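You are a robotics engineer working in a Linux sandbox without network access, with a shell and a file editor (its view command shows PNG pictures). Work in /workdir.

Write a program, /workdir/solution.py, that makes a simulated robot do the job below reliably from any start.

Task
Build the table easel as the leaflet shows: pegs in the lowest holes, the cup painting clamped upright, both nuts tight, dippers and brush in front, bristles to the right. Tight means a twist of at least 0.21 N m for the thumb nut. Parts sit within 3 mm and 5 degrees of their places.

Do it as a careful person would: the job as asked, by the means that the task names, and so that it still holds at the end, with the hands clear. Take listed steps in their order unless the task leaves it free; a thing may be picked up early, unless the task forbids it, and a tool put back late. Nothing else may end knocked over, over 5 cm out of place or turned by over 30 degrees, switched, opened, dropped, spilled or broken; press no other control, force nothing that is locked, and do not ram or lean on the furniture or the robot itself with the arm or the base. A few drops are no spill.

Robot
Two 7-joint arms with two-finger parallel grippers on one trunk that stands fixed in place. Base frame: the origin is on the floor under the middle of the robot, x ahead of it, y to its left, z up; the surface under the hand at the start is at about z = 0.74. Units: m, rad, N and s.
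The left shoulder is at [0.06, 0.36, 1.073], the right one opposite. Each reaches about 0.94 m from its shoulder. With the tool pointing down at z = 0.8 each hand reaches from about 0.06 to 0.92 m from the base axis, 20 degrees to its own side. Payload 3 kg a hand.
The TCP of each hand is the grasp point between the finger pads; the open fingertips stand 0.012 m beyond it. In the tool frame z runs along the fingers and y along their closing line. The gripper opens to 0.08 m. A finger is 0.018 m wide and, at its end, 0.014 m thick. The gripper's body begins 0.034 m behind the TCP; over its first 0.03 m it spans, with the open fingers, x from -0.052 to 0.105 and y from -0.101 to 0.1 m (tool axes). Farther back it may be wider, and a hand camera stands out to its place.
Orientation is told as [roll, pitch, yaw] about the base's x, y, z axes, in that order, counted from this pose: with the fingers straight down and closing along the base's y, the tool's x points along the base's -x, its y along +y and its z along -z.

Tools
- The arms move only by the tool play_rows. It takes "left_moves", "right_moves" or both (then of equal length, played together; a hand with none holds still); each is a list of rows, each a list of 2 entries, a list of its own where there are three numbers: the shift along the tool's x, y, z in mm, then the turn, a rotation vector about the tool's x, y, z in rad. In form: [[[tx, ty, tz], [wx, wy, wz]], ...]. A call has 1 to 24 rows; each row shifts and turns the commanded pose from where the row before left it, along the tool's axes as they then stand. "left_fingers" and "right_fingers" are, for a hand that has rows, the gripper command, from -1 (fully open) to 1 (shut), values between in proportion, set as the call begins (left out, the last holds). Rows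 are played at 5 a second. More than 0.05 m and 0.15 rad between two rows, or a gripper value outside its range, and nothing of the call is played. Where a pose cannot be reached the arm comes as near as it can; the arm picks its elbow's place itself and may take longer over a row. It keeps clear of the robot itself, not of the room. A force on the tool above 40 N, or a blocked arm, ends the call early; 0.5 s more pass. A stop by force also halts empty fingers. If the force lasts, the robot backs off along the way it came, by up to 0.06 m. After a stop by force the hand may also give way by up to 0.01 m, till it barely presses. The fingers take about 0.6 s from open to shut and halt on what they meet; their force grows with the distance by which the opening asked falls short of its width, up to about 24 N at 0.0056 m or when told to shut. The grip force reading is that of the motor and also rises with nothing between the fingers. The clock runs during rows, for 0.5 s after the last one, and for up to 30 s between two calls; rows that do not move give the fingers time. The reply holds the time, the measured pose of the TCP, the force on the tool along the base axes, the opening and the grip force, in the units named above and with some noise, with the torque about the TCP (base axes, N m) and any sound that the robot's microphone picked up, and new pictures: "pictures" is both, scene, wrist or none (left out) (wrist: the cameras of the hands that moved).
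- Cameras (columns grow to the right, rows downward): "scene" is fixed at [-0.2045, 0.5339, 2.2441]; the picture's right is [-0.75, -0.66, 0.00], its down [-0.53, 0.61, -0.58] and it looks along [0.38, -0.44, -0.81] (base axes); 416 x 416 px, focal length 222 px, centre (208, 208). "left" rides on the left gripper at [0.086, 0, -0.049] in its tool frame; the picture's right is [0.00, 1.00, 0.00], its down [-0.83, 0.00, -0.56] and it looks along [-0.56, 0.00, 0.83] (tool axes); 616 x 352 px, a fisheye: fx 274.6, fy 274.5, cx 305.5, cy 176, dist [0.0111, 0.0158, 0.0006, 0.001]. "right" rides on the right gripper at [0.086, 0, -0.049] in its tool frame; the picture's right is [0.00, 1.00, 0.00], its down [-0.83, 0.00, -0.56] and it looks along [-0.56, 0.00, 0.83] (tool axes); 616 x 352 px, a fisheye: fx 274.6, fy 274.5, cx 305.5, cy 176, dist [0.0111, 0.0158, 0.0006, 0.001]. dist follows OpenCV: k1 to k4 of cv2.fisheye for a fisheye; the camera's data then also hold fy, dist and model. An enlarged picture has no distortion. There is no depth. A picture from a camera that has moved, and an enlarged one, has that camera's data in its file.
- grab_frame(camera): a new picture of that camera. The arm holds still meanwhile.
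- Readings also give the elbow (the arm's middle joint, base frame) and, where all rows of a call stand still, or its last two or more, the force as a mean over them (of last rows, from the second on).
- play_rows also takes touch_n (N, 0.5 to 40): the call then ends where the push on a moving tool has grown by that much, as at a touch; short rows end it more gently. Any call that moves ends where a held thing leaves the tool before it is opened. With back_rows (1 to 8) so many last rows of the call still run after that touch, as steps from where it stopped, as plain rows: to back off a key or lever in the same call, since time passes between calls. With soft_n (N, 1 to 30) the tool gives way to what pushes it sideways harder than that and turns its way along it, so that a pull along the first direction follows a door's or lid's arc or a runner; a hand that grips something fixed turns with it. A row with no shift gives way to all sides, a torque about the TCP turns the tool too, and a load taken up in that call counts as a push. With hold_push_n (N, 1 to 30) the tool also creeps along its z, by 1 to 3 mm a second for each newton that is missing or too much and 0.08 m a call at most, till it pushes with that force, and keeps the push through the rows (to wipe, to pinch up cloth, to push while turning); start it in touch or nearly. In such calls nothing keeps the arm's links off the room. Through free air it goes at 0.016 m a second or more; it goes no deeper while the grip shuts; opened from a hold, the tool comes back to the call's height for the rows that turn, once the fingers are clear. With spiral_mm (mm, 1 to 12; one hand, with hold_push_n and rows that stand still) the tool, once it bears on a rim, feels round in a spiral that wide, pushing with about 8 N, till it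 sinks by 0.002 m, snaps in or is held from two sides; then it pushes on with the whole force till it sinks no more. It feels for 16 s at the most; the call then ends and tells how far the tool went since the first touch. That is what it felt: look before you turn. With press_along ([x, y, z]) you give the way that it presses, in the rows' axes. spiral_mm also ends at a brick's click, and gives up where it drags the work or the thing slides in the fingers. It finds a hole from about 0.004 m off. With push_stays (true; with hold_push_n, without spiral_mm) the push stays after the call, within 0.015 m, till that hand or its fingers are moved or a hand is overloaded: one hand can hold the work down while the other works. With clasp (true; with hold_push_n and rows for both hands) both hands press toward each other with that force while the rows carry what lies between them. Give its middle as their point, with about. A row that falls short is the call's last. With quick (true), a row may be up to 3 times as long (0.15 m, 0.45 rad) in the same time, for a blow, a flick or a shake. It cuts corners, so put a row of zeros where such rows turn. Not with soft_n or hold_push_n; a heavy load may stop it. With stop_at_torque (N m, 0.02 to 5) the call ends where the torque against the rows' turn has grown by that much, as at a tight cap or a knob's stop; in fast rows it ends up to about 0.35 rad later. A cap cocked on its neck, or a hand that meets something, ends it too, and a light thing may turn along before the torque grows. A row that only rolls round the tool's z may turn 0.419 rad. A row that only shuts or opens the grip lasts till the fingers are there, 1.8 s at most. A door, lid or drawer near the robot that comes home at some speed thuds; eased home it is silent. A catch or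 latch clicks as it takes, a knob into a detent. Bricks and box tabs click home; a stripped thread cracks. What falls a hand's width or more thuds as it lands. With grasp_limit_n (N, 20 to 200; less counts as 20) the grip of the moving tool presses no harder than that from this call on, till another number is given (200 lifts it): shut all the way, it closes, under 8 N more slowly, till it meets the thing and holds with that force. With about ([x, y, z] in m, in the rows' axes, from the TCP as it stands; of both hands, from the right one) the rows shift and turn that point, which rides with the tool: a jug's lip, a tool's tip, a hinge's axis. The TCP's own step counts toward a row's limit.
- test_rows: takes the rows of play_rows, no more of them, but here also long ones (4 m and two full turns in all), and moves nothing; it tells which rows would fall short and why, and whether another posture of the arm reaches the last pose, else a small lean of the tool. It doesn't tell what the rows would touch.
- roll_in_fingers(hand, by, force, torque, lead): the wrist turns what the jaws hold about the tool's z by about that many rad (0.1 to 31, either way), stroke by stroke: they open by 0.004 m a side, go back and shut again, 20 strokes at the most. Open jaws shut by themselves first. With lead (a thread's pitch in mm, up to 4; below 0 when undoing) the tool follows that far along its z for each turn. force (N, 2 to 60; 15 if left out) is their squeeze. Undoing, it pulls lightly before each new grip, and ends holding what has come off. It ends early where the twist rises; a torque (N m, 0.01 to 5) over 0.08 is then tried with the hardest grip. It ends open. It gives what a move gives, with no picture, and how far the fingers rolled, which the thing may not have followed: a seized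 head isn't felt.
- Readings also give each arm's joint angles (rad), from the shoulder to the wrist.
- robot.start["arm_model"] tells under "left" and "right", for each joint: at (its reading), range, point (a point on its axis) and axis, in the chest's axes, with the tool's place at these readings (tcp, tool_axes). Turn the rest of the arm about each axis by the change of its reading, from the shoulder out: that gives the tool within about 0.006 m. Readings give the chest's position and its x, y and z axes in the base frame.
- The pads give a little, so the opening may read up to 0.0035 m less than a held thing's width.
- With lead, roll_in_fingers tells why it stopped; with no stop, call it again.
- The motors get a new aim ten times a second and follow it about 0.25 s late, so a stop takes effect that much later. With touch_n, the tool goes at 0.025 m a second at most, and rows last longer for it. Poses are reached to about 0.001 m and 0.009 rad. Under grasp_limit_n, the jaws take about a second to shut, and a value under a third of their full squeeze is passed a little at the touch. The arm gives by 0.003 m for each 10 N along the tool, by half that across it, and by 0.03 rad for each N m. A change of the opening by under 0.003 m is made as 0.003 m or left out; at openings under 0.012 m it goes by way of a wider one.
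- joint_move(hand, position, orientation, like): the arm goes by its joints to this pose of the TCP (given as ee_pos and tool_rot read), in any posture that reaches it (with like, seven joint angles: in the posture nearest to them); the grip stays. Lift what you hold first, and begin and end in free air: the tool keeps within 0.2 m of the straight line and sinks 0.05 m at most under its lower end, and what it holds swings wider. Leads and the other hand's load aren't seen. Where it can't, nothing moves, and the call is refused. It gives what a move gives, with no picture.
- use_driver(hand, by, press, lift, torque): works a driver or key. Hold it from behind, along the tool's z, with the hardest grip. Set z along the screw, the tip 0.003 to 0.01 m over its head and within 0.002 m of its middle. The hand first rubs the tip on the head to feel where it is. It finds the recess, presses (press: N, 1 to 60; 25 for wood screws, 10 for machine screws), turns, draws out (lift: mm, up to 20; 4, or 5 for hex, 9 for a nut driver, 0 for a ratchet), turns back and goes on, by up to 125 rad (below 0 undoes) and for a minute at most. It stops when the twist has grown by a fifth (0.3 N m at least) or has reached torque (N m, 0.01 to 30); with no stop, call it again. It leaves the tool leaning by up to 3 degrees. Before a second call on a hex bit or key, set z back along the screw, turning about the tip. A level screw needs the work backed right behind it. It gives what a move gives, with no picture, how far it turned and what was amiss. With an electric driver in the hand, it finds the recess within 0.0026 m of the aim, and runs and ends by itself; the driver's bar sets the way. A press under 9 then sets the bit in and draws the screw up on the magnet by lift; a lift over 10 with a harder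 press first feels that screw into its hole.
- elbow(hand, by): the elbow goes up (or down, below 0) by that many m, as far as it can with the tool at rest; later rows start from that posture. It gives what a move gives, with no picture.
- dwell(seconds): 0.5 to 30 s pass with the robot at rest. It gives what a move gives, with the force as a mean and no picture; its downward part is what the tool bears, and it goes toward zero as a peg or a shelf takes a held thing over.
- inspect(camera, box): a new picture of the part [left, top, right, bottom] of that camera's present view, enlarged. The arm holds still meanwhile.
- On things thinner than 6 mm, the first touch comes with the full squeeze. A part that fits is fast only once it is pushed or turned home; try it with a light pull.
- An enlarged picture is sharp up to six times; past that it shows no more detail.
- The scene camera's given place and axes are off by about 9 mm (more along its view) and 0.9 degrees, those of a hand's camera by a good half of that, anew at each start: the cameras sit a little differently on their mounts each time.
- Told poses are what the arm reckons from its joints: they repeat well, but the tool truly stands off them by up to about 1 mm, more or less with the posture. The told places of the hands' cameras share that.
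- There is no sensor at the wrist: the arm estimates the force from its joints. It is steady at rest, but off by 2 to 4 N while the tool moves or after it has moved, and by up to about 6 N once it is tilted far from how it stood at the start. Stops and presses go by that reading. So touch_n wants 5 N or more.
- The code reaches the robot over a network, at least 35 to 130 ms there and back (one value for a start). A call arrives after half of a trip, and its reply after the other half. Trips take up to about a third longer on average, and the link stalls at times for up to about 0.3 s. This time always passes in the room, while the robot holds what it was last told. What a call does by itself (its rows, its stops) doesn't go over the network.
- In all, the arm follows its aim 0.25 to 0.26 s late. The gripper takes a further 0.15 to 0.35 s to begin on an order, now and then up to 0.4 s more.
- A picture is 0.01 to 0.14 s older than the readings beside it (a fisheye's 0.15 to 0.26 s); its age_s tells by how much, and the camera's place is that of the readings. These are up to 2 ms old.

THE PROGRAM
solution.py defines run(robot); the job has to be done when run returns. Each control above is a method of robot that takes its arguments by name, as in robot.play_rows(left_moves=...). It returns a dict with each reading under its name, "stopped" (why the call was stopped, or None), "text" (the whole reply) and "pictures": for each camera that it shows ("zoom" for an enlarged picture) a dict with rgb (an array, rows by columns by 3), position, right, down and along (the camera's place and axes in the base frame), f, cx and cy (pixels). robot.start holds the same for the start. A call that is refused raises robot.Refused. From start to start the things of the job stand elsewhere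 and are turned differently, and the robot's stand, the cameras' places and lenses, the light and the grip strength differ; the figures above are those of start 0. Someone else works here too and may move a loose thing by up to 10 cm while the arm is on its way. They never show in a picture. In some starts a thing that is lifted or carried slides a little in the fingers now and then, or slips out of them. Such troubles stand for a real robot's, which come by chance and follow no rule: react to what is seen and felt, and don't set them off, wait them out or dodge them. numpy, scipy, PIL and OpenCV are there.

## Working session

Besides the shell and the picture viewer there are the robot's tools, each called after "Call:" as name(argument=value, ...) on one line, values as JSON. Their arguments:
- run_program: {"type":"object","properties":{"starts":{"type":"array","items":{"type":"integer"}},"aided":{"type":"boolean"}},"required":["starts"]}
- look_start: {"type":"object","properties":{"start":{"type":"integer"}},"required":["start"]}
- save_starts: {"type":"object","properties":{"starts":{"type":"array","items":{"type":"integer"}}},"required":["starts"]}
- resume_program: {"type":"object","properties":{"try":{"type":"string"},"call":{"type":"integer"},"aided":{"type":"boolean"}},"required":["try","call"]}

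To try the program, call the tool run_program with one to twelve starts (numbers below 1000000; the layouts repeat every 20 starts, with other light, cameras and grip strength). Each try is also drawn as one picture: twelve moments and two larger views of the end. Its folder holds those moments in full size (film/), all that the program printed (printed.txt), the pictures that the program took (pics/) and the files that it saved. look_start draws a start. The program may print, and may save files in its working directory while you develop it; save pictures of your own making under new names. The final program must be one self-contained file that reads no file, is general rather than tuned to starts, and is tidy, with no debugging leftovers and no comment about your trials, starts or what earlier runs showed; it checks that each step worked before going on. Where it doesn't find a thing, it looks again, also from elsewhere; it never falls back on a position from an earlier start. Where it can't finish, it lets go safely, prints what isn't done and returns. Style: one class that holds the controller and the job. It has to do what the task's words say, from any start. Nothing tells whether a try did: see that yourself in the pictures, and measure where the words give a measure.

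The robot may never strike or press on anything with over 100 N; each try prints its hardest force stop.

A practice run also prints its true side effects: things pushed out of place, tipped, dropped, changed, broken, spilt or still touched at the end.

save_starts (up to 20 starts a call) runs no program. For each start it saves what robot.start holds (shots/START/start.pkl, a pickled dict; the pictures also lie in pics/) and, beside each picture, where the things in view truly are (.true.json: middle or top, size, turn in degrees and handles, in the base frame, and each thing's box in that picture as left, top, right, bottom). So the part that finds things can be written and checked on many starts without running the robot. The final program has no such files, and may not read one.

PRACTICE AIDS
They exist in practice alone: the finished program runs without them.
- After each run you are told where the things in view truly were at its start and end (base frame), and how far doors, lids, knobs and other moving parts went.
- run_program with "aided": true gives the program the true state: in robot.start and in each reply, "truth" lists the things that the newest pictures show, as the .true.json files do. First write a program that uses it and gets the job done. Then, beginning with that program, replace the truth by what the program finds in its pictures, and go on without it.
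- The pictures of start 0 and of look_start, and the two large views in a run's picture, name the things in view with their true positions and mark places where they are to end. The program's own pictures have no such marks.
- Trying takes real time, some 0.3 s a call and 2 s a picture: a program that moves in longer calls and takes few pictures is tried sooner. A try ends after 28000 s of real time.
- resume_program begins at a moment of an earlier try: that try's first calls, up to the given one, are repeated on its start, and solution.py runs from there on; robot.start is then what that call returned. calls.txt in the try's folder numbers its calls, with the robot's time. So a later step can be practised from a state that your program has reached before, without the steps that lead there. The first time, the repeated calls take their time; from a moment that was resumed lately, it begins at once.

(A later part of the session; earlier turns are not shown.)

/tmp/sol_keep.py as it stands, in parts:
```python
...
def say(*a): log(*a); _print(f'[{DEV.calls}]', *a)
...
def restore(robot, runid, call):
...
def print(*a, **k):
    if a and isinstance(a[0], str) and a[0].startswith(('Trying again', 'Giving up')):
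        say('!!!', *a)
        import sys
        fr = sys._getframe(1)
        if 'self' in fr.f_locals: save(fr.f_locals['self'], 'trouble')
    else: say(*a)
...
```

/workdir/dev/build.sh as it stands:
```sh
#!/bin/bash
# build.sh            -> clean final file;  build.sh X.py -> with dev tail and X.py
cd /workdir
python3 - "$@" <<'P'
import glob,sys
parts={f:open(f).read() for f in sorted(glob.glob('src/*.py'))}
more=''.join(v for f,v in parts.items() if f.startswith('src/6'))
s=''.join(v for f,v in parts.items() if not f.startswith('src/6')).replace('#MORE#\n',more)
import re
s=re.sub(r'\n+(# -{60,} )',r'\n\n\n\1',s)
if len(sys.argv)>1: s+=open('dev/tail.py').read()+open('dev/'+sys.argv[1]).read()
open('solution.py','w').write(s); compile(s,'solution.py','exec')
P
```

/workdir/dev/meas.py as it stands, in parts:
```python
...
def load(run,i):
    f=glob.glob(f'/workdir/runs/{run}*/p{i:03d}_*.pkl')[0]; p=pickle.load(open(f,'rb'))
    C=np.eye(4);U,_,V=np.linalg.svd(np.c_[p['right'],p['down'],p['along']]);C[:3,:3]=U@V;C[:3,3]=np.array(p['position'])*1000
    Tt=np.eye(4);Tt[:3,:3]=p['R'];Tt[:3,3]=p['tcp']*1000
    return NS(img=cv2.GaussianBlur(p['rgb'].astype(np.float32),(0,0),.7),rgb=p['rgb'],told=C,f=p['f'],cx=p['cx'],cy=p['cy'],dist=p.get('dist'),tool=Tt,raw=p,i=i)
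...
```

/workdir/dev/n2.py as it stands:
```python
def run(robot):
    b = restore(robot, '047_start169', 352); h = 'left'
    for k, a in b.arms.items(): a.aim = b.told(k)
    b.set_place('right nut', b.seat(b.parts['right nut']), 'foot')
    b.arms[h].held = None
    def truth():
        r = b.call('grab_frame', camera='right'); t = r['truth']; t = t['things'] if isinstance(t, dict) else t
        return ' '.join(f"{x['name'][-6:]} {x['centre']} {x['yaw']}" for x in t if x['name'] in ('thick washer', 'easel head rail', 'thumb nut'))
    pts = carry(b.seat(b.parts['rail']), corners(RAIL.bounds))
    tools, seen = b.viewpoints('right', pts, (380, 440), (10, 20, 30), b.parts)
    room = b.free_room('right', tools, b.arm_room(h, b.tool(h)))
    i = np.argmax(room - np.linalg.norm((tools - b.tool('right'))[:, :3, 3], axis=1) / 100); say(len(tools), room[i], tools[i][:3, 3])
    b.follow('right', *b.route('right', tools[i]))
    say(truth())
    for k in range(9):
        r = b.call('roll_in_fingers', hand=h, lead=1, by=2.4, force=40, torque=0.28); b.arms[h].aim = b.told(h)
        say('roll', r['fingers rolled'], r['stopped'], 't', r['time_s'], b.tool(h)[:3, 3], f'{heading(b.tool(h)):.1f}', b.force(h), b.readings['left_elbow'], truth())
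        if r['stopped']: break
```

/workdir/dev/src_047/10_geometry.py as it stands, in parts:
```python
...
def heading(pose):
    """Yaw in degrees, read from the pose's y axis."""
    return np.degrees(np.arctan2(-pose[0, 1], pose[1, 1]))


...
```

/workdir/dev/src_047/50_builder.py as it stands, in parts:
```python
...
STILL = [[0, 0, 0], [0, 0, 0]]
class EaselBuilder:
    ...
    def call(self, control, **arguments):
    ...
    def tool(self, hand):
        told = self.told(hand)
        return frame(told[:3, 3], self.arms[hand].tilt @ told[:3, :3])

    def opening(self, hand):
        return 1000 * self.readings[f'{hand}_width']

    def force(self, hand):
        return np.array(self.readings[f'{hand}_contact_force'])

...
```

```bash
cd /workdir; cut -c1-330 runs/048_start169/log.txt | head -20; python3 - <<'P'
import json,glob
for f in sorted(glob.glob('/workdir/runs/048_start169/pics/*'))[-12:]: print(f)
P
```

```text
[352] 32 40.0 [ 527.28 -168.93 1082.36]
[353]    went [(410, -403, 1123), (527, -169, 1082)] right tcp [ 527. -168. 1082.] tw -4 lean 0.55 elbow [  47. -376. 1399.] side -14 q [ 0.45 -0.31 -0.11  2.54  1.09  0.52 -1.59] t 737.2 dq 0.0
[354] washer [0.746, 0.037, 0.985] -74.0 washer [0.644, 0.209, 0.985] -75.0 d rail [0.696, 0.123, 0.977] -60.0 mb nut [0.709, -0.085, 0.76] -90.0 mb nut [0.746, 0.037, 0.997] 79.0
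[355]    >> roll_in_fingers heard: thud
[355]    >> roll_in_fingers fingers rolled: 2.409
[355]    >> roll_in_fingers strokes: 3
[356] roll 2.409 None t 754.0 [ 746.5   36.7 1009. ] -122.1 [-2.3  0.6  0.8] [0.3248, 0.265, 1.2392] washer [0.746, 0.037, 0.984] -76.0 washer [0.588, 0.107, 0.771] 36.0 d rail [0.695, 0.123, 0.977] -59.0 mb nut [0.709, -0.085, 0.76] -90.0 mb nut [0.746, 0.037, 0.997] -58.0
[357]    >> roll_in_fingers fingers rolled: 2.409
[357]    >> roll_in_fingers strokes: 3
[358] roll 2.409 None t 770.5 [ 747.6   37.4 1008.1] -140.2 [-2.3 -1.  -0.3] [0.3289, 0.2672, 1.2341] washer [0.746, 0.037, 0.985] -76.0 washer [0.588, 0.107, 0.771] 36.0 d rail [0.695, 0.123, 0.977] -59.0 mb nut [0.709, -0.085, 0.76] -90.0 mb nut [0.747, 0.037, 0.996] 164.0
[359]    >> roll_in_fingers fingers rolled: 2.409
[359]    >> roll_in_fingers strokes: 3
[360] roll 2.409 None t 787.2 [ 747.6   37.2 1007.9] -158.3 [-0.3  0.2 -1. ] [0.3309, 0.27, 1.232] washer [0.747, 0.037, 0.985] -75.0 washer [0.588, 0.107, 0.771] 36.0 d rail [0.695, 0.122, 0.977] -59.0 mb nut [0.709, -0.085, 0.76] -90.0 mb nut [0.747, 0.036, 0.996] 27.0
[361]    >> roll_in_fingers fingers rolled: 2.409
[361]    >> roll_in_fingers strokes: 2
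[362] roll 2.409 None t 802.9 [ 748.    37.6 1007.4] -176.2 [-1.8 -0.7 -0.7] [0.333, 0.273, 1.2301] washer [0.747, 0.037, 0.985] -75.0 washer [0.588, 0.107, 0.771] 36.0 d rail [0.695, 0.123, 0.977] -59.0 mb nut [0.709, -0.085, 0.76] -90.0 mb nut [0.747, 0.036, 0.996] -109.0
[363]    >> roll_in_fingers fingers rolled: 2.409
[363]    >> roll_in_fingers strokes: 2
[364] roll 2.409 None t 818.7 [ 748.    38.  1007.2] 165.6 [-1.4 -0.2  0.6] [0.3349, 0.2759, 1.2292] washer [0.746, 0.037, 0.985] -75.0 washer [0.588, 0.107, 0.771] 36.0 d rail [0.695, 0.123, 0.977] -59.0 mb nut [0.709, -0.085, 0.76] -90.0 mb nut [0.746, 0.037, 0.995] 114.0
[365]    >> roll_in_fingers fingers rolled: 2.409
/workdir/runs/048_start169/pics/440_right.json
/workdir/runs/048_start169/pics/440_right.png
/workdir/runs/048_start169/pics/442_right.json
/workdir/runs/048_start169/pics/442_right.png
/workdir/runs/048_start169/pics/445_right.json
/workdir/runs/048_start169/pics/445_right.png
/workdir/runs/048_start169/pics/447_right.json
/workdir/runs/048_start169/pics/447_right.png
/workdir/runs/048_start169/pics/449_right.json
/workdir/runs/048_start169/pics/449_right.png
/workdir/runs/048_start169/pics/452_right.json
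/workdir/runs/048_start169/pics/452_right.png
```

```bash
cd /workdir; python3 - <<'P'
s=open('dev/n2.py').read()
i=s.index('    for k in range(9):')
s=s[:i]+'''    def st(tag): say(tag, b.tool(h)[:3, 3], f'{heading(b.tool(h)):.1f}', f'w {b.opening(h):.1f}', b.force(h), b.readings['left_joint angles'], '|', truth())
    say(b.robot.start.keys()); st('start')
    for k in range(6):
        b.call('play_rows', left_moves=[[[0, 0, 0], [0, 0, -0.4]]]); st('back')
    for k in range(6):
        b.call('play_rows', left_moves=[[[0, 0, 0], [0, 0, 0.4]]])
    st('forth')
    b.call('play_rows', left_moves=[STILL], left_fingers=1); st('shut')
    b.call('play_rows', left_moves=[STILL], left_fingers=0); st('open')
    for by in (0.2, 0.5, 1.0, 2.4):
        r = b.call('roll_in_fingers', hand=h, lead=1, by=by, force=40, torque=0.28); st(f'roll {by} {r["strokes"]}')
'''
open('dev/n2.py','w').write(s)
P
dev/build.sh n2.py; python3 - <<'P'
import pickle
d=pickle.load(open('/workdir/shots/9/start.pkl','rb'));print(d['arm_model']['left']['range'],d['arm_model']['right']['range'])
P
```

```text
[[-2.86234, 2.86234], [-1.72788, 1.72788], [-2.86234, 2.86234], [0.10472, 3.03687], [-2.86234, 2.86234], [-0.57596, 3.12414], [-3.64774, 2.07694]] [[-2.86234, 2.86234], [-1.72788, 1.72788], [-2.86234, 2.86234], [0.10472, 3.03687], [-2.86234, 2.86234], [-0.57596, 3.12414], [-3.64774, 2.07694]]
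```

Call:
resume_program(try="047_start169", call=380, aided=true)

```text
start 169: the program ran to its end; ended at 783 s after 34 calls; force stops 0; side effects: none; picture: runs/049_start169/film.png
truly, at the start (base frame, m): easel foot middle [0.699, 0.11, 0.771], turned 0.0 degrees; easel upright middle [0.868, 0.475, 0.877], turned -90.0 degrees; ledge peg middle [0.794, -0.085, 0.768], turned -90.0 degrees; thick washer middle [0.794, -0.215, 0.763], turned -90.0 degrees; small steel dipper middle [0.709, -0.215, 0.767], turned -90.0 degrees; easel upright middle [0.868, 0.375, 0.877], turned -90.0 degrees; ledge peg middle [0.794, -0.145, 0.768], turned -90.0 degrees; thick washer middle [0.794, -0.275, 0.763], turned -90.0 degrees; small steel dipper middle [0.709, -0.275, 0.767], turned -90.0 degrees; dark easel ledge middle [0.627, 0.386, 0.763], turned 80.0 degrees; small cup painting middle [0.879, -0.185, 0.817], turned -90.0 degrees; easel clamp bar middle [0.73, 0.41, 0.761], turned -90.0 degrees; easel head rail middle [0.801, 0.41, 0.758], turned -90.0 degrees; black study brush middle [0.629, -0.176, 0.768], turned -90.0 degrees; thumb nut middle [0.709, -0.085, 0.76], turned -90.0 degrees; thumb nut middle [0.728, -0.164, 0.76], turned -14.0 degrees
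truly, at the end (base frame, m): easel foot middle [0.667, 0.106, 0.771], turned -59.0 degrees; easel upright middle [0.645, 0.21, 0.877], turned 121.0 degrees; thick washer middle [0.746, 0.036, 0.985], turned -74.0 degrees; small steel dipper middle [0.661, -0.166, 0.767], turned -90.0 degrees; easel upright middle [0.747, 0.037, 0.877], turned -59.0 degrees; small steel dipper middle [0.709, -0.275, 0.767], turned -90.0 degrees; dark easel ledge middle [0.687, 0.118, 0.818], turned -59.0 degrees; small cup painting middle [0.678, 0.113, 0.876], turned -59.0 degrees; easel clamp bar middle [0.688, 0.119, 0.943], turned -59.0 degrees; easel head rail middle [0.695, 0.124, 0.977], turned -60.0 degrees; black study brush middle [0.629, -0.176, 0.768], turned -90.0 degrees; thumb nut middle [0.709, -0.085, 0.76], turned -90.0 degrees; thumb nut middle [0.746, 0.037, 0.997], turned -156.0 degrees; easel work board middle [0.754, 0.115, 0.76], turned -90.0 degrees; green painting t-shirt middle [1.062, 0.112, 0.784], its own corners (two of the hem, then the upper outer ends) [[0.968, 0.104, 0.743], [1.072, 0.131, 0.742], [0.981, -0.017, 0.752], [0.993, 0.172, 0.741]], the middle of its top edge [1.172, 0.08, 0.744], 12% lying open
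.093, -0.007, 1.283, 0.23] | washer [0.746, 0.037, 0.985] -74.0 d rail [0.696, 0.123, 0.977] -60.0 mb nut [0.709, -0.085, 0.76] -90.0 mb nut [0.746, 0.037, 0.997] 79.0
[365] back [ 746.6   37.5 1009.3] 10.7 w 39.3 [-0.4 -1.  -0.8] [0.469, 0.764, -0.049, 1.091, 0.035, 1.283, 0.613] | washer [0.746, 0.037, 0.985] -74.0 d rail [0.696, 0.123, 0.977] -60.0 mb nut [0.709, -0.085, 0.76] -90.0 mb nut [0.746, 0.037, 0.997] 79.0
[367] back [ 746.5   37.2 1009.1] 33.8 w 39.3 [ 0.4  0.  -0.8] [0.508, 0.766, -0.11, 1.091, 0.079, 1.285, 0.997] | washer [0.746, 0.037, 0.985] -74.0 d rail [0.696, 0.123, 0.977] -60.0 mb nut [0.709, -0.085, 0.76] -90.0 mb nut [0.746, 0.037, 0.997] 79.0
[374] forth [ 746.4   37.4 1009.2] -104.3 w 39.3 [-1.7 -0.4 -1.4] [0.274, 0.78, 0.271, 1.086, -0.197, 1.297, -1.297] | washer [0.746, 0.037, 0.985] -74.0 d rail [0.696, 0.123, 0.977] -60.0 mb nut [0.709, -0.085, 0.76] -90.0 mb nut [0.746, 0.037, 0.997] 79.0
[376] shut [ 746.4   37.5 1009.2] -103.9 w 27.0 [-1.4 -0.3 -0.5] [0.276, 0.78, 0.269, 1.087, -0.197, 1.295, -1.292] | washer [0.746, 0.037, 0.984] -74.0 d rail [0.696, 0.123, 0.977] -60.0 mb nut [0.709, -0.085, 0.76] -90.0 mb nut [0.746, 0.037, 0.997] 79.0
[378] open [ 746.4   37.5 1009.2] -103.9 w 40.0 [-1.6 -0.2 -0.8] [0.276, 0.78, 0.269, 1.087, -0.197, 1.295, -1.292] | washer [0.746, 0.037, 0.985] -74.0 d rail [0.695, 0.123, 0.977] -60.0 mb nut [0.709, -0.085, 0.76] -90.0 mb nut [0.746, 0.037, 0.997] 79.0
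[380] roll 0.2 1 [ 746.2   37.3 1009.2] -115.6 w 42.1 [-1.8  0.1 -0.9] [0.258, 0.784, 0.3, 1.087, -0.222, 1.299, -1.484] | washer [0.746, 0.037, 0.985] -74.0 d rail [0.695, 0.122, 0.977] -60.0 mb nut [0.709, -0.085, 0.76] -90.0 mb nut [0.746, 0.036, 0.997] 67.0
[382] roll 0.5 1 [ 746.5   37.8 1009.1] -144.2 w 42.1 [-1.5  0.2 -0.5] [0.213, 0.799, 0.377, 1.077, -0.276, 1.312, -1.96] | washer [0.745, 0.037, 0.985] -74.0 d rail [0.695, 0.123, 0.977] -60.0 mb nut [0.709, -0.085, 0.76] -90.0 mb nut [0.746, 0.037, 0.997] 39.0
[384] roll 1.0 1 [ 746.4   38.  1008.8] 158.6 w 42.1 [ 0.1 -1.1 -0.6] [0.129, 0.833, 0.527, 1.068, -0.386, 1.335, -2.915] | washer [0.746, 0.037, 0.985] -74.0 d rail [0.695, 0.123, 0.977] -60.0 mb nut [0.709, -0.085, 0.76] -90.0 mb nut [0.746, 0.038, 0.997] -18.0
[386] roll 2.4 2 [ 746.9   37.8 1008.4] 140.2 w 42.0 [-0.6  0.4 -1.9] [0.11, 0.845, 0.565, 1.065, -0.426, 1.34, -3.22] | washer [0.746, 0.036, 0.985] -74.0 d rail [0.695, 0.124, 0.977] -60.0 mb nut [0.709, -0.085, 0.76] -90.0 mb nut [0.746, 0.037, 0.997] -156.0
```

```bash
cd /workdir; cut -c1-300 runs/049_start169/log.txt
```

```text
[352] 32 40.0 [ 527.28 -168.93 1082.36]
[353]    went [(410, -403, 1123), (527, -169, 1082)] right tcp [ 527. -168. 1082.] tw -4 lean 0.55 elbow [  47. -376. 1399.] side -14 q [ 0.45 -0.31 -0.11  2.54  1.09  0.52 -1.59] t 737.2 dq 0.0
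[354] washer [0.746, 0.037, 0.985] -74.0 d rail [0.696, 0.123, 0.977] -60.0 mb nut [0.709, -0.085, 0.76] -90.0 mb nut [0.746, 0.037, 0.997] 79.0
[354] dict_keys(['stopped', 'text', 'time_s', 'left_ee_pos', 'left_tool_rot', 'left_contact_force', 'left_ft_torque', 'left_width', 'left_grasp_force', 'left_joint angles', 'left_elbow', 'right_ee_pos', 'right_tool_rot', 'right_contact_force', 'right_ft_torque', 'right_width', 'right_grasp_force', '
[355] start [ 746.6   37.6 1008.9] -103.9 w 39.3 [-1.6  0.8 -1.4] [0.283, 0.782, 0.255, 1.084, -0.185, 1.297, -1.297] | washer [0.746, 0.037, 0.985] -74.0 d rail [0.696, 0.123, 0.977] -60.0 mb nut [0.709, -0.085, 0.76] -90.0 mb nut [0.746, 0.037, 0.997] 79.0
[357] back [ 746.8   37.5 1009.2] -80.6 w 39.3 [-0.7 -0.4 -0.4] [0.319, 0.773, 0.194, 1.086, -0.138, 1.292, -0.909] | washer [0.746, 0.037, 0.985] -74.0 d rail [0.696, 0.123, 0.977] -60.0 mb nut [0.709, -0.085, 0.76] -90.0 mb nut [0.746, 0.037, 0.997] 79.0
[359] back [ 746.7   37.5 1009. ] -58.1 w 39.3 [-1.1 -0.4 -0.6] [0.356, 0.77, 0.134, 1.087, -0.094, 1.288, -0.534] | washer [0.746, 0.037, 0.985] -74.0 d rail [0.696, 0.123, 0.977] -60.0 mb nut [0.709, -0.085, 0.76] -90.0 mb nut [0.746, 0.037, 0.997] 79.0
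[361] back [ 746.5   37.3 1008.7] -35.1 w 39.3 [-1.3  1.  -1.3] [0.394, 0.766, 0.073, 1.091, -0.051, 1.285, -0.15] | washer [0.746, 0.037, 0.985] -74.0 d rail [0.696, 0.123, 0.977] -60.0 mb nut [0.709, -0.085, 0.76] -90.0 mb nut [0.746, 0.037, 0.997] 79.0
[363] back [ 746.7   37.7 1008.7] -12.2 w 39.3 [-1.3 -0.6 -0.2] [0.431, 0.764, 0.012, 1.093, -0.007, 1.283, 0.23] | washer [0.746, 0.037, 0.985] -74.0 d rail [0.696, 0.123, 0.977] -60.0 mb nut [0.709, -0.085, 0.76] -90.0 mb nut [0.746, 0.037, 0.997] 79.0
[365] back [ 746.6   37.5 1009.3] 10.7 w 39.3 [-0.4 -1.  -0.8] [0.469, 0.764, -0.049, 1.091, 0.035, 1.283, 0.613] | washer [0.746, 0.037, 0.985] -74.0 d rail [0.696, 0.123, 0.977] -60.0 mb nut [0.709, -0.085, 0.76] -90.0 mb nut [0.746, 0.037, 0.997] 79.0
[367] back [ 746.5   37.2 1009.1] 33.8 w 39.3 [ 0.4  0.  -0.8] [0.508, 0.766, -0.11, 1.091, 0.079, 1.285, 0.997] | washer [0.746, 0.037, 0.985] -74.0 d rail [0.696, 0.123, 0.977] -60.0 mb nut [0.709, -0.085, 0.76] -90.0 mb nut [0.746, 0.037, 0.997] 79.0
[374] forth [ 746.4   37.4 1009.2] -104.3 w 39.3 [-1.7 -0.4 -1.4] [0.274, 0.78, 0.271, 1.086, -0.197, 1.297, -1.297] | washer [0.746, 0.037, 0.985] -74.0 d rail [0.696, 0.123, 0.977] -60.0 mb nut [0.709, -0.085, 0.76] -90.0 mb nut [0.746, 0.037, 0.997] 79.0
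[376] shut [ 746.4   37.5 1009.2] -103.9 w 27.0 [-1.4 -0.3 -0.5] [0.276, 0.78, 0.269, 1.087, -0.197, 1.295, -1.292] | washer [0.746, 0.037, 0.984] -74.0 d rail [0.696, 0.123, 0.977] -60.0 mb nut [0.709, -0.085, 0.76] -90.0 mb nut [0.746, 0.037, 0.997] 79.0
[378] open [ 746.4   37.5 1009.2] -103.9 w 40.0 [-1.6 -0.2 -0.8] [0.276, 0.78, 0.269, 1.087, -0.197, 1.295, -1.292] | washer [0.746, 0.037, 0.985] -74.0 d rail [0.695, 0.123, 0.977] -60.0 mb nut [0.709, -0.085, 0.76] -90.0 mb nut [0.746, 0.037, 0.997] 79.0
[379]    >> roll_in_fingers fingers rolled: 0.209
[379]    >> roll_in_fingers strokes: 1
[380] roll 0.2 1 [ 746.2   37.3 1009.2] -115.6 w 42.1 [-1.8  0.1 -0.9] [0.258, 0.784, 0.3, 1.087, -0.222, 1.299, -1.484] | washer [0.746, 0.037, 0.985] -74.0 d rail [0.695, 0.122, 0.977] -60.0 mb nut [0.709, -0.085, 0.76] -90.0 mb nut [0.746, 0.036, 0.997] 67.0
[381]    >> roll_in_fingers fingers rolled: 0.506
[381]    >> roll_in_fingers strokes: 1
[382] roll 0.5 1 [ 746.5   37.8 1009.1] -144.2 w 42.1 [-1.5  0.2 -0.5] [0.213, 0.799, 0.377, 1.077, -0.276, 1.312, -1.96] | washer [0.745, 0.037, 0.985] -74.0 d rail [0.695, 0.123, 0.977] -60.0 mb nut [0.709, -0.085, 0.76] -90.0 mb nut [0.746, 0.037, 0.997] 39.0
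[383]    >> roll_in_fingers fingers rolled: 0.995
[383]    >> roll_in_fingers strokes: 1
[384] roll 1.0 1 [ 746.4   38.  1008.8] 158.6 w 42.1 [ 0.1 -1.1 -0.6] [0.129, 0.833, 0.527, 1.068, -0.386, 1.335, -2.915] | washer [0.746, 0.037, 0.985] -74.0 d rail [0.695, 0.123, 0.977] -60.0 mb nut [0.709, -0.085, 0.76] -90.0 mb nut [0.746, 0.038, 0.997] -18.0
[385]    >> roll_in_fingers fingers rolled: 2.409
[385]    >> roll_in_fingers strokes: 2
[386] roll 2.4 2 [ 746.9   37.8 1008.4] 140.2 w 42.0 [-0.6  0.4 -1.9] [0.11, 0.845, 0.565, 1.065, -0.426, 1.34, -3.22] | washer [0.746, 0.036, 0.985] -74.0 d rail [0.695, 0.124, 0.977] -60.0 mb nut [0.709, -0.085, 0.76] -90.0 mb nut [0.746, 0.037, 0.997] -156.0
```

```bash
cd /workdir; ls runs/048_start169/pics | head -4; ls runs/049_start169/pics | head -4; python3 - <<'P'
import cv2,glob,numpy as np
a=sorted(glob.glob('/workdir/runs/048_start169/pics/*right.png'));b=sorted(glob.glob('/workdir/runs/049_start169/pics/*right.png'))
print(a[-11:],b[-15:])
ims=[cv2.resize(cv2.imread(f)[60:300,150:450],None,fx=2.6,fy=2.6,interpolation=cv2.INTER_CUBIC) for f in (a[-10],a[-9],b[-15],b[-1])]
cv2.imwrite('/tmp/a.png',np.vstack([np.hstack(ims[:2]),np.hstack(ims[2:])]))
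P
```

```text
431_right.json
431_right.png
433_right.json
433_right.png
432_right.json
432_right.png
433_right.json
433_right.png
['/workdir/runs/048_start169/pics/431_right.png', '/workdir/runs/048_start169/pics/433_right.png', '/workdir/runs/048_start169/pics/435_right.png', '/workdir/runs/048_start169/pics/438_right.png', '/workdir/runs/048_start169/pics/440_right.png', '/workdir/runs/048_start169/pics/442_right.png', '/workdir/runs/048_start169/pics/445_right.png', '/workdir/runs/048_start169/pics/447_right.png', '/workdir/runs/048_start169/pics/449_right.png', '/workdir/runs/048_start169/pics/452_right.png'] ['/workdir/runs/049_start169/pics/432_right.png', '/workdir/runs/049_start169/pics/433_right.png', '/workdir/runs/049_start169/pics/435_right.png', '/workdir/runs/049_start169/pics/437_right.png', '/workdir/runs/049_start169/pics/439_right.png', '/workdir/runs/049_start169/pics/441_right.png', '/workdir/runs/049_start169/pics/443_right.png', '/workdir/runs/049_start169/pics/445_right.png', '/workdir/runs/049_start169/pics/452_right.png', '/workdir/runs/049_start169/pics/454_right.png', '/workdir/runs/049_start169/pics/456_right.png', '/workdir/runs/049_start169/pics/458_right.png', '/workdir/runs/049_start169/pics/460_right.png', '/workdir/runs/049_start169/pics/462_right.png', '/workdir/runs/049_start169/pics/465_right.png']
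```

View /tmp/a.png

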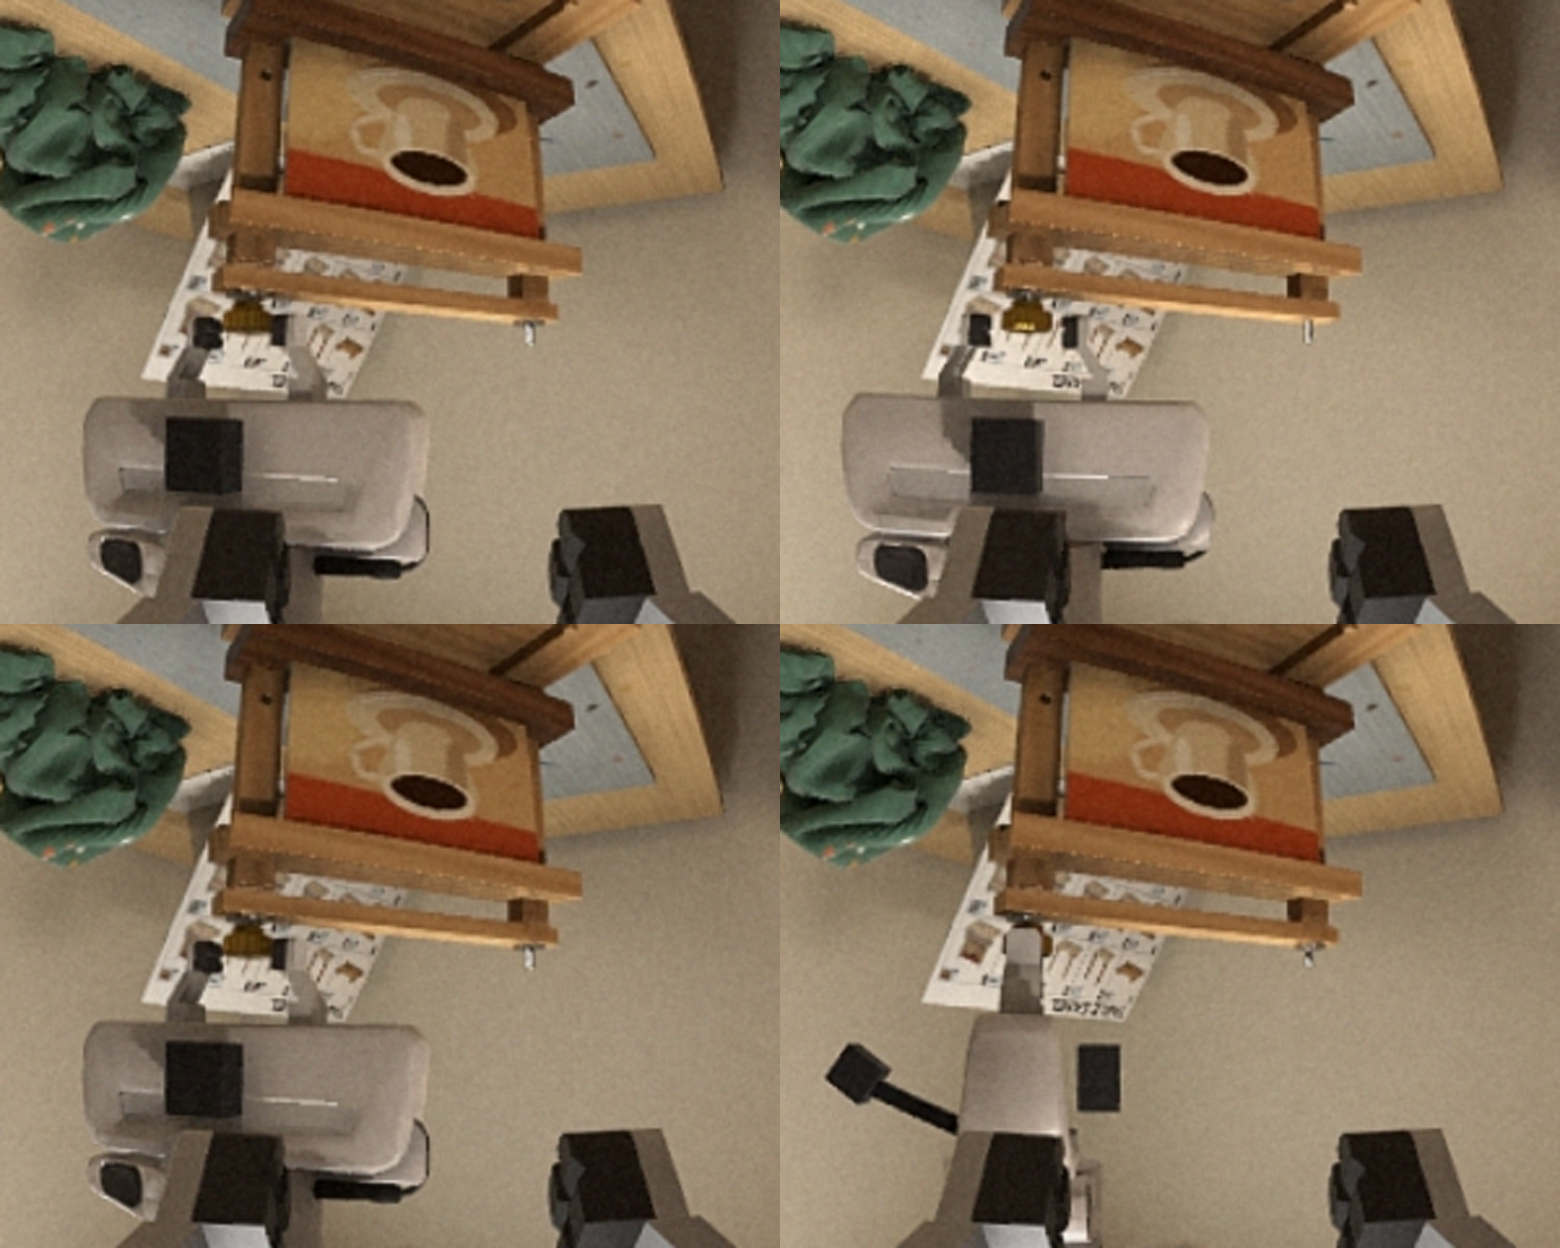

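```bash
cd /workdir; cat > dev/n3.py <<'P'
def run(robot):
    b = restore(robot, '047_start169', 352); h = 'left'
    for by, force in ((2.4, 15), (14.6, 15)):
        r = b.call('roll_in_fingers', hand=h, lead=1, by=by, force=force, torque=0.28)
        say(by, force, r['fingers rolled'], r['strokes'], r['stopped'], 'thud' in r['text'], b.tool(h)[:3, 3], f'{heading(b.tool(h)):.1f}', r['time_s'])
P
dev/build.sh n3.py
```

```text
(no output)
```

Call:
resume_program(try="047_start169", call=380)

```text
start 169: the program ran to its end; ended at 818 s after 2 calls; force stops 0; side effects: none; picture: runs/050_start169/film.png
truly, at the start (base frame, m): easel foot middle [0.699, 0.11, 0.771], turned 0.0 degrees; easel upright middle [0.868, 0.475, 0.877], turned -90.0 degrees; ledge peg middle [0.794, -0.085, 0.768], turned -90.0 degrees; thick washer middle [0.794, -0.215, 0.763], turned -90.0 degrees; small steel dipper middle [0.709, -0.215, 0.767], turned -90.0 degrees; easel upright middle [0.868, 0.375, 0.877], turned -90.0 degrees; ledge peg middle [0.794, -0.145, 0.768], turned -90.0 degrees; thick washer middle [0.794, -0.275, 0.763], turned -90.0 degrees; small steel dipper middle [0.709, -0.275, 0.767], turned -90.0 degrees; dark easel ledge middle [0.627, 0.386, 0.763], turned 80.0 degrees; small cup painting middle [0.879, -0.185, 0.817], turned -90.0 degrees; easel clamp bar middle [0.73, 0.41, 0.761], turned -90.0 degrees; easel head rail middle [0.801, 0.41, 0.758], turned -90.0 degrees; black study brush middle [0.629, -0.176, 0.768], turned -90.0 degrees; thumb nut middle [0.709, -0.085, 0.76], turned -90.0 degrees; thumb nut middle [0.728, -0.164, 0.76], turned -14.0 degrees
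truly, at the end (base frame, m): easel foot middle [0.667, 0.106, 0.771], turned -59.0 degrees; easel upright middle [0.645, 0.209, 0.878], turned 121.0 degrees; thick washer middle [0.745, 0.037, 0.985], turned -74.0 degrees; small steel dipper middle [0.661, -0.166, 0.767], turned -90.0 degrees; easel upright middle [0.747, 0.037, 0.878], turned -59.0 degrees; thick washer middle [0.644, 0.209, 0.985], turned -75.0 degrees; small steel dipper middle [0.709, -0.275, 0.767], turned -90.0 degrees; dark easel ledge middle [0.687, 0.118, 0.818], turned -59.0 degrees; small cup painting middle [0.677, 0.113, 0.876], turned -59.0 degrees; easel clamp bar middle [0.687, 0.119, 0.943], turned -59.0 degrees; easel head rail middle [0.695, 0.122, 0.977], turned -60.0 degrees; black study brush middle [0.629, -0.176, 0.768], turned -90.0 degrees; thumb nut middle [0.709, -0.085, 0.76], turned -90.0 degrees; thumb nut middle [0.745, 0.037, 0.995], turned -164.0 degrees; easel work board middle [0.754, 0.115, 0.76], turned -90.0 degrees; green painting t-shirt middle [1.062, 0.112, 0.784], its own corners (two of the hem, then the upper outer ends) [[0.968, 0.104, 0.743], [1.072, 0.131, 0.742], [0.981, -0.017, 0.752], [0.993, 0.172, 0.741]], the middle of its top edge [1.172, 0.08, 0.744], 12% lying open
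[353] 2.4 15 2.409 3 None False [ 746.5   37.4 1008.8] -122.2 751.4
[354] 14.6 15 14.591 7 None False [ 745.4   37.2 1007.6] -58.6 817.5
```

```bash
cd /workdir; cat > dev/n3.py <<'P'
def run(robot):
    b = restore(robot, '047_start169', 352); h = 'left'
    for by, force in ((0.1, 40), (0.4, 40), (0.5, 40), (0.5, 40), (2.4, 40)):
        r = b.call('roll_in_fingers', hand=h, lead=1, by=by, force=force, torque=0.28)
        say(by, force, r['fingers rolled'], r['strokes'], r['stopped'], 'thud' in r['text'], b.tool(h)[:3, 3], f'{heading(b.tool(h)):.1f}', r['time_s'])
P
dev/build.sh n3.py
```

```text
(no output)
```

Call:
resume_program(try="047_start169", call=380)

```text
start 169: the program ran to its end; ended at 771 s after 5 calls; force stops 0; side effects: none; picture: runs/051_start169/film.png
truly, at the start (base frame, m): easel foot middle [0.699, 0.11, 0.771], turned 0.0 degrees; easel upright middle [0.868, 0.475, 0.877], turned -90.0 degrees; ledge peg middle [0.794, -0.085, 0.768], turned -90.0 degrees; thick washer middle [0.794, -0.215, 0.763], turned -90.0 degrees; small steel dipper middle [0.709, -0.215, 0.767], turned -90.0 degrees; easel upright middle [0.868, 0.375, 0.877], turned -90.0 degrees; ledge peg middle [0.794, -0.145, 0.768], turned -90.0 degrees; thick washer middle [0.794, -0.275, 0.763], turned -90.0 degrees; small steel dipper middle [0.709, -0.275, 0.767], turned -90.0 degrees; dark easel ledge middle [0.627, 0.386, 0.763], turned 80.0 degrees; small cup painting middle [0.879, -0.185, 0.817], turned -90.0 degrees; easel clamp bar middle [0.73, 0.41, 0.761], turned -90.0 degrees; easel head rail middle [0.801, 0.41, 0.758], turned -90.0 degrees; black study brush middle [0.629, -0.176, 0.768], turned -90.0 degrees;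 thumb nut middle [0.709, -0.085, 0.76], turned -90.0 degrees; thumb nut middle [0.728, -0.164, 0.76], turned -14.0 degrees
truly, at the end (base frame, m): easel foot middle [0.667, 0.106, 0.771], turned -59.0 degrees; easel upright middle [0.645, 0.21, 0.878], turned 121.0 degrees; thick washer middle [0.746, 0.037, 0.985], turned -74.0 degrees; small steel dipper middle [0.661, -0.166, 0.767], turned -90.0 degrees; easel upright middle [0.747, 0.038, 0.877], turned -59.0 degrees; thick washer middle [0.644, 0.21, 0.985], turned 177.0 degrees; small steel dipper middle [0.709, -0.275, 0.767], turned -90.0 degrees; dark easel ledge middle [0.687, 0.118, 0.818], turned -59.0 degrees; small cup painting middle [0.677, 0.113, 0.876], turned -59.0 degrees; easel clamp bar middle [0.688, 0.12, 0.943], turned -59.0 degrees; easel head rail middle [0.695, 0.123, 0.977], turned -60.0 degrees; black study brush middle [0.629, -0.176, 0.768], turned -90.0 degrees; thumb nut middle [0.709, -0.085, 0.76], turned -90.0 degrees; thumb nut middle [0.746, 0.037, 0.997], turned -144.0 degrees; easel work board middle [0.754, 0.115, 0.76], turned -90.0 degrees; green painting t-shirt middle [1.062, 0.112, 0.784], its own corners (two of the hem, then the upper outer ends) [[0.968, 0.104, 0.743], [1.072, 0.131, 0.742], [0.981, -0.017, 0.752], [0.993, 0.172, 0.741]], the middle of its top edge [1.172, 0.08, 0.744], 12% lying open
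[353] 0.1 40 0.105 1 None False [ 746.8   37.7 1008.9] -109.7 739.3
[354] 0.4 40 0.401 1 None False [ 746.7   37.6 1008.9] -132.8 744.8
[355] 0.5 40 0.506 1 None False [ 746.5   37.2 1008.9] -161.2 750.3
[356] 0.5 40 0.506 1 None False [ 746.4   37.5 1008.8] 170.2 755.8
[357] 2.4 40 2.409 2 None False [ 746.8   38.6 1007.7] 152.1 771.2
```

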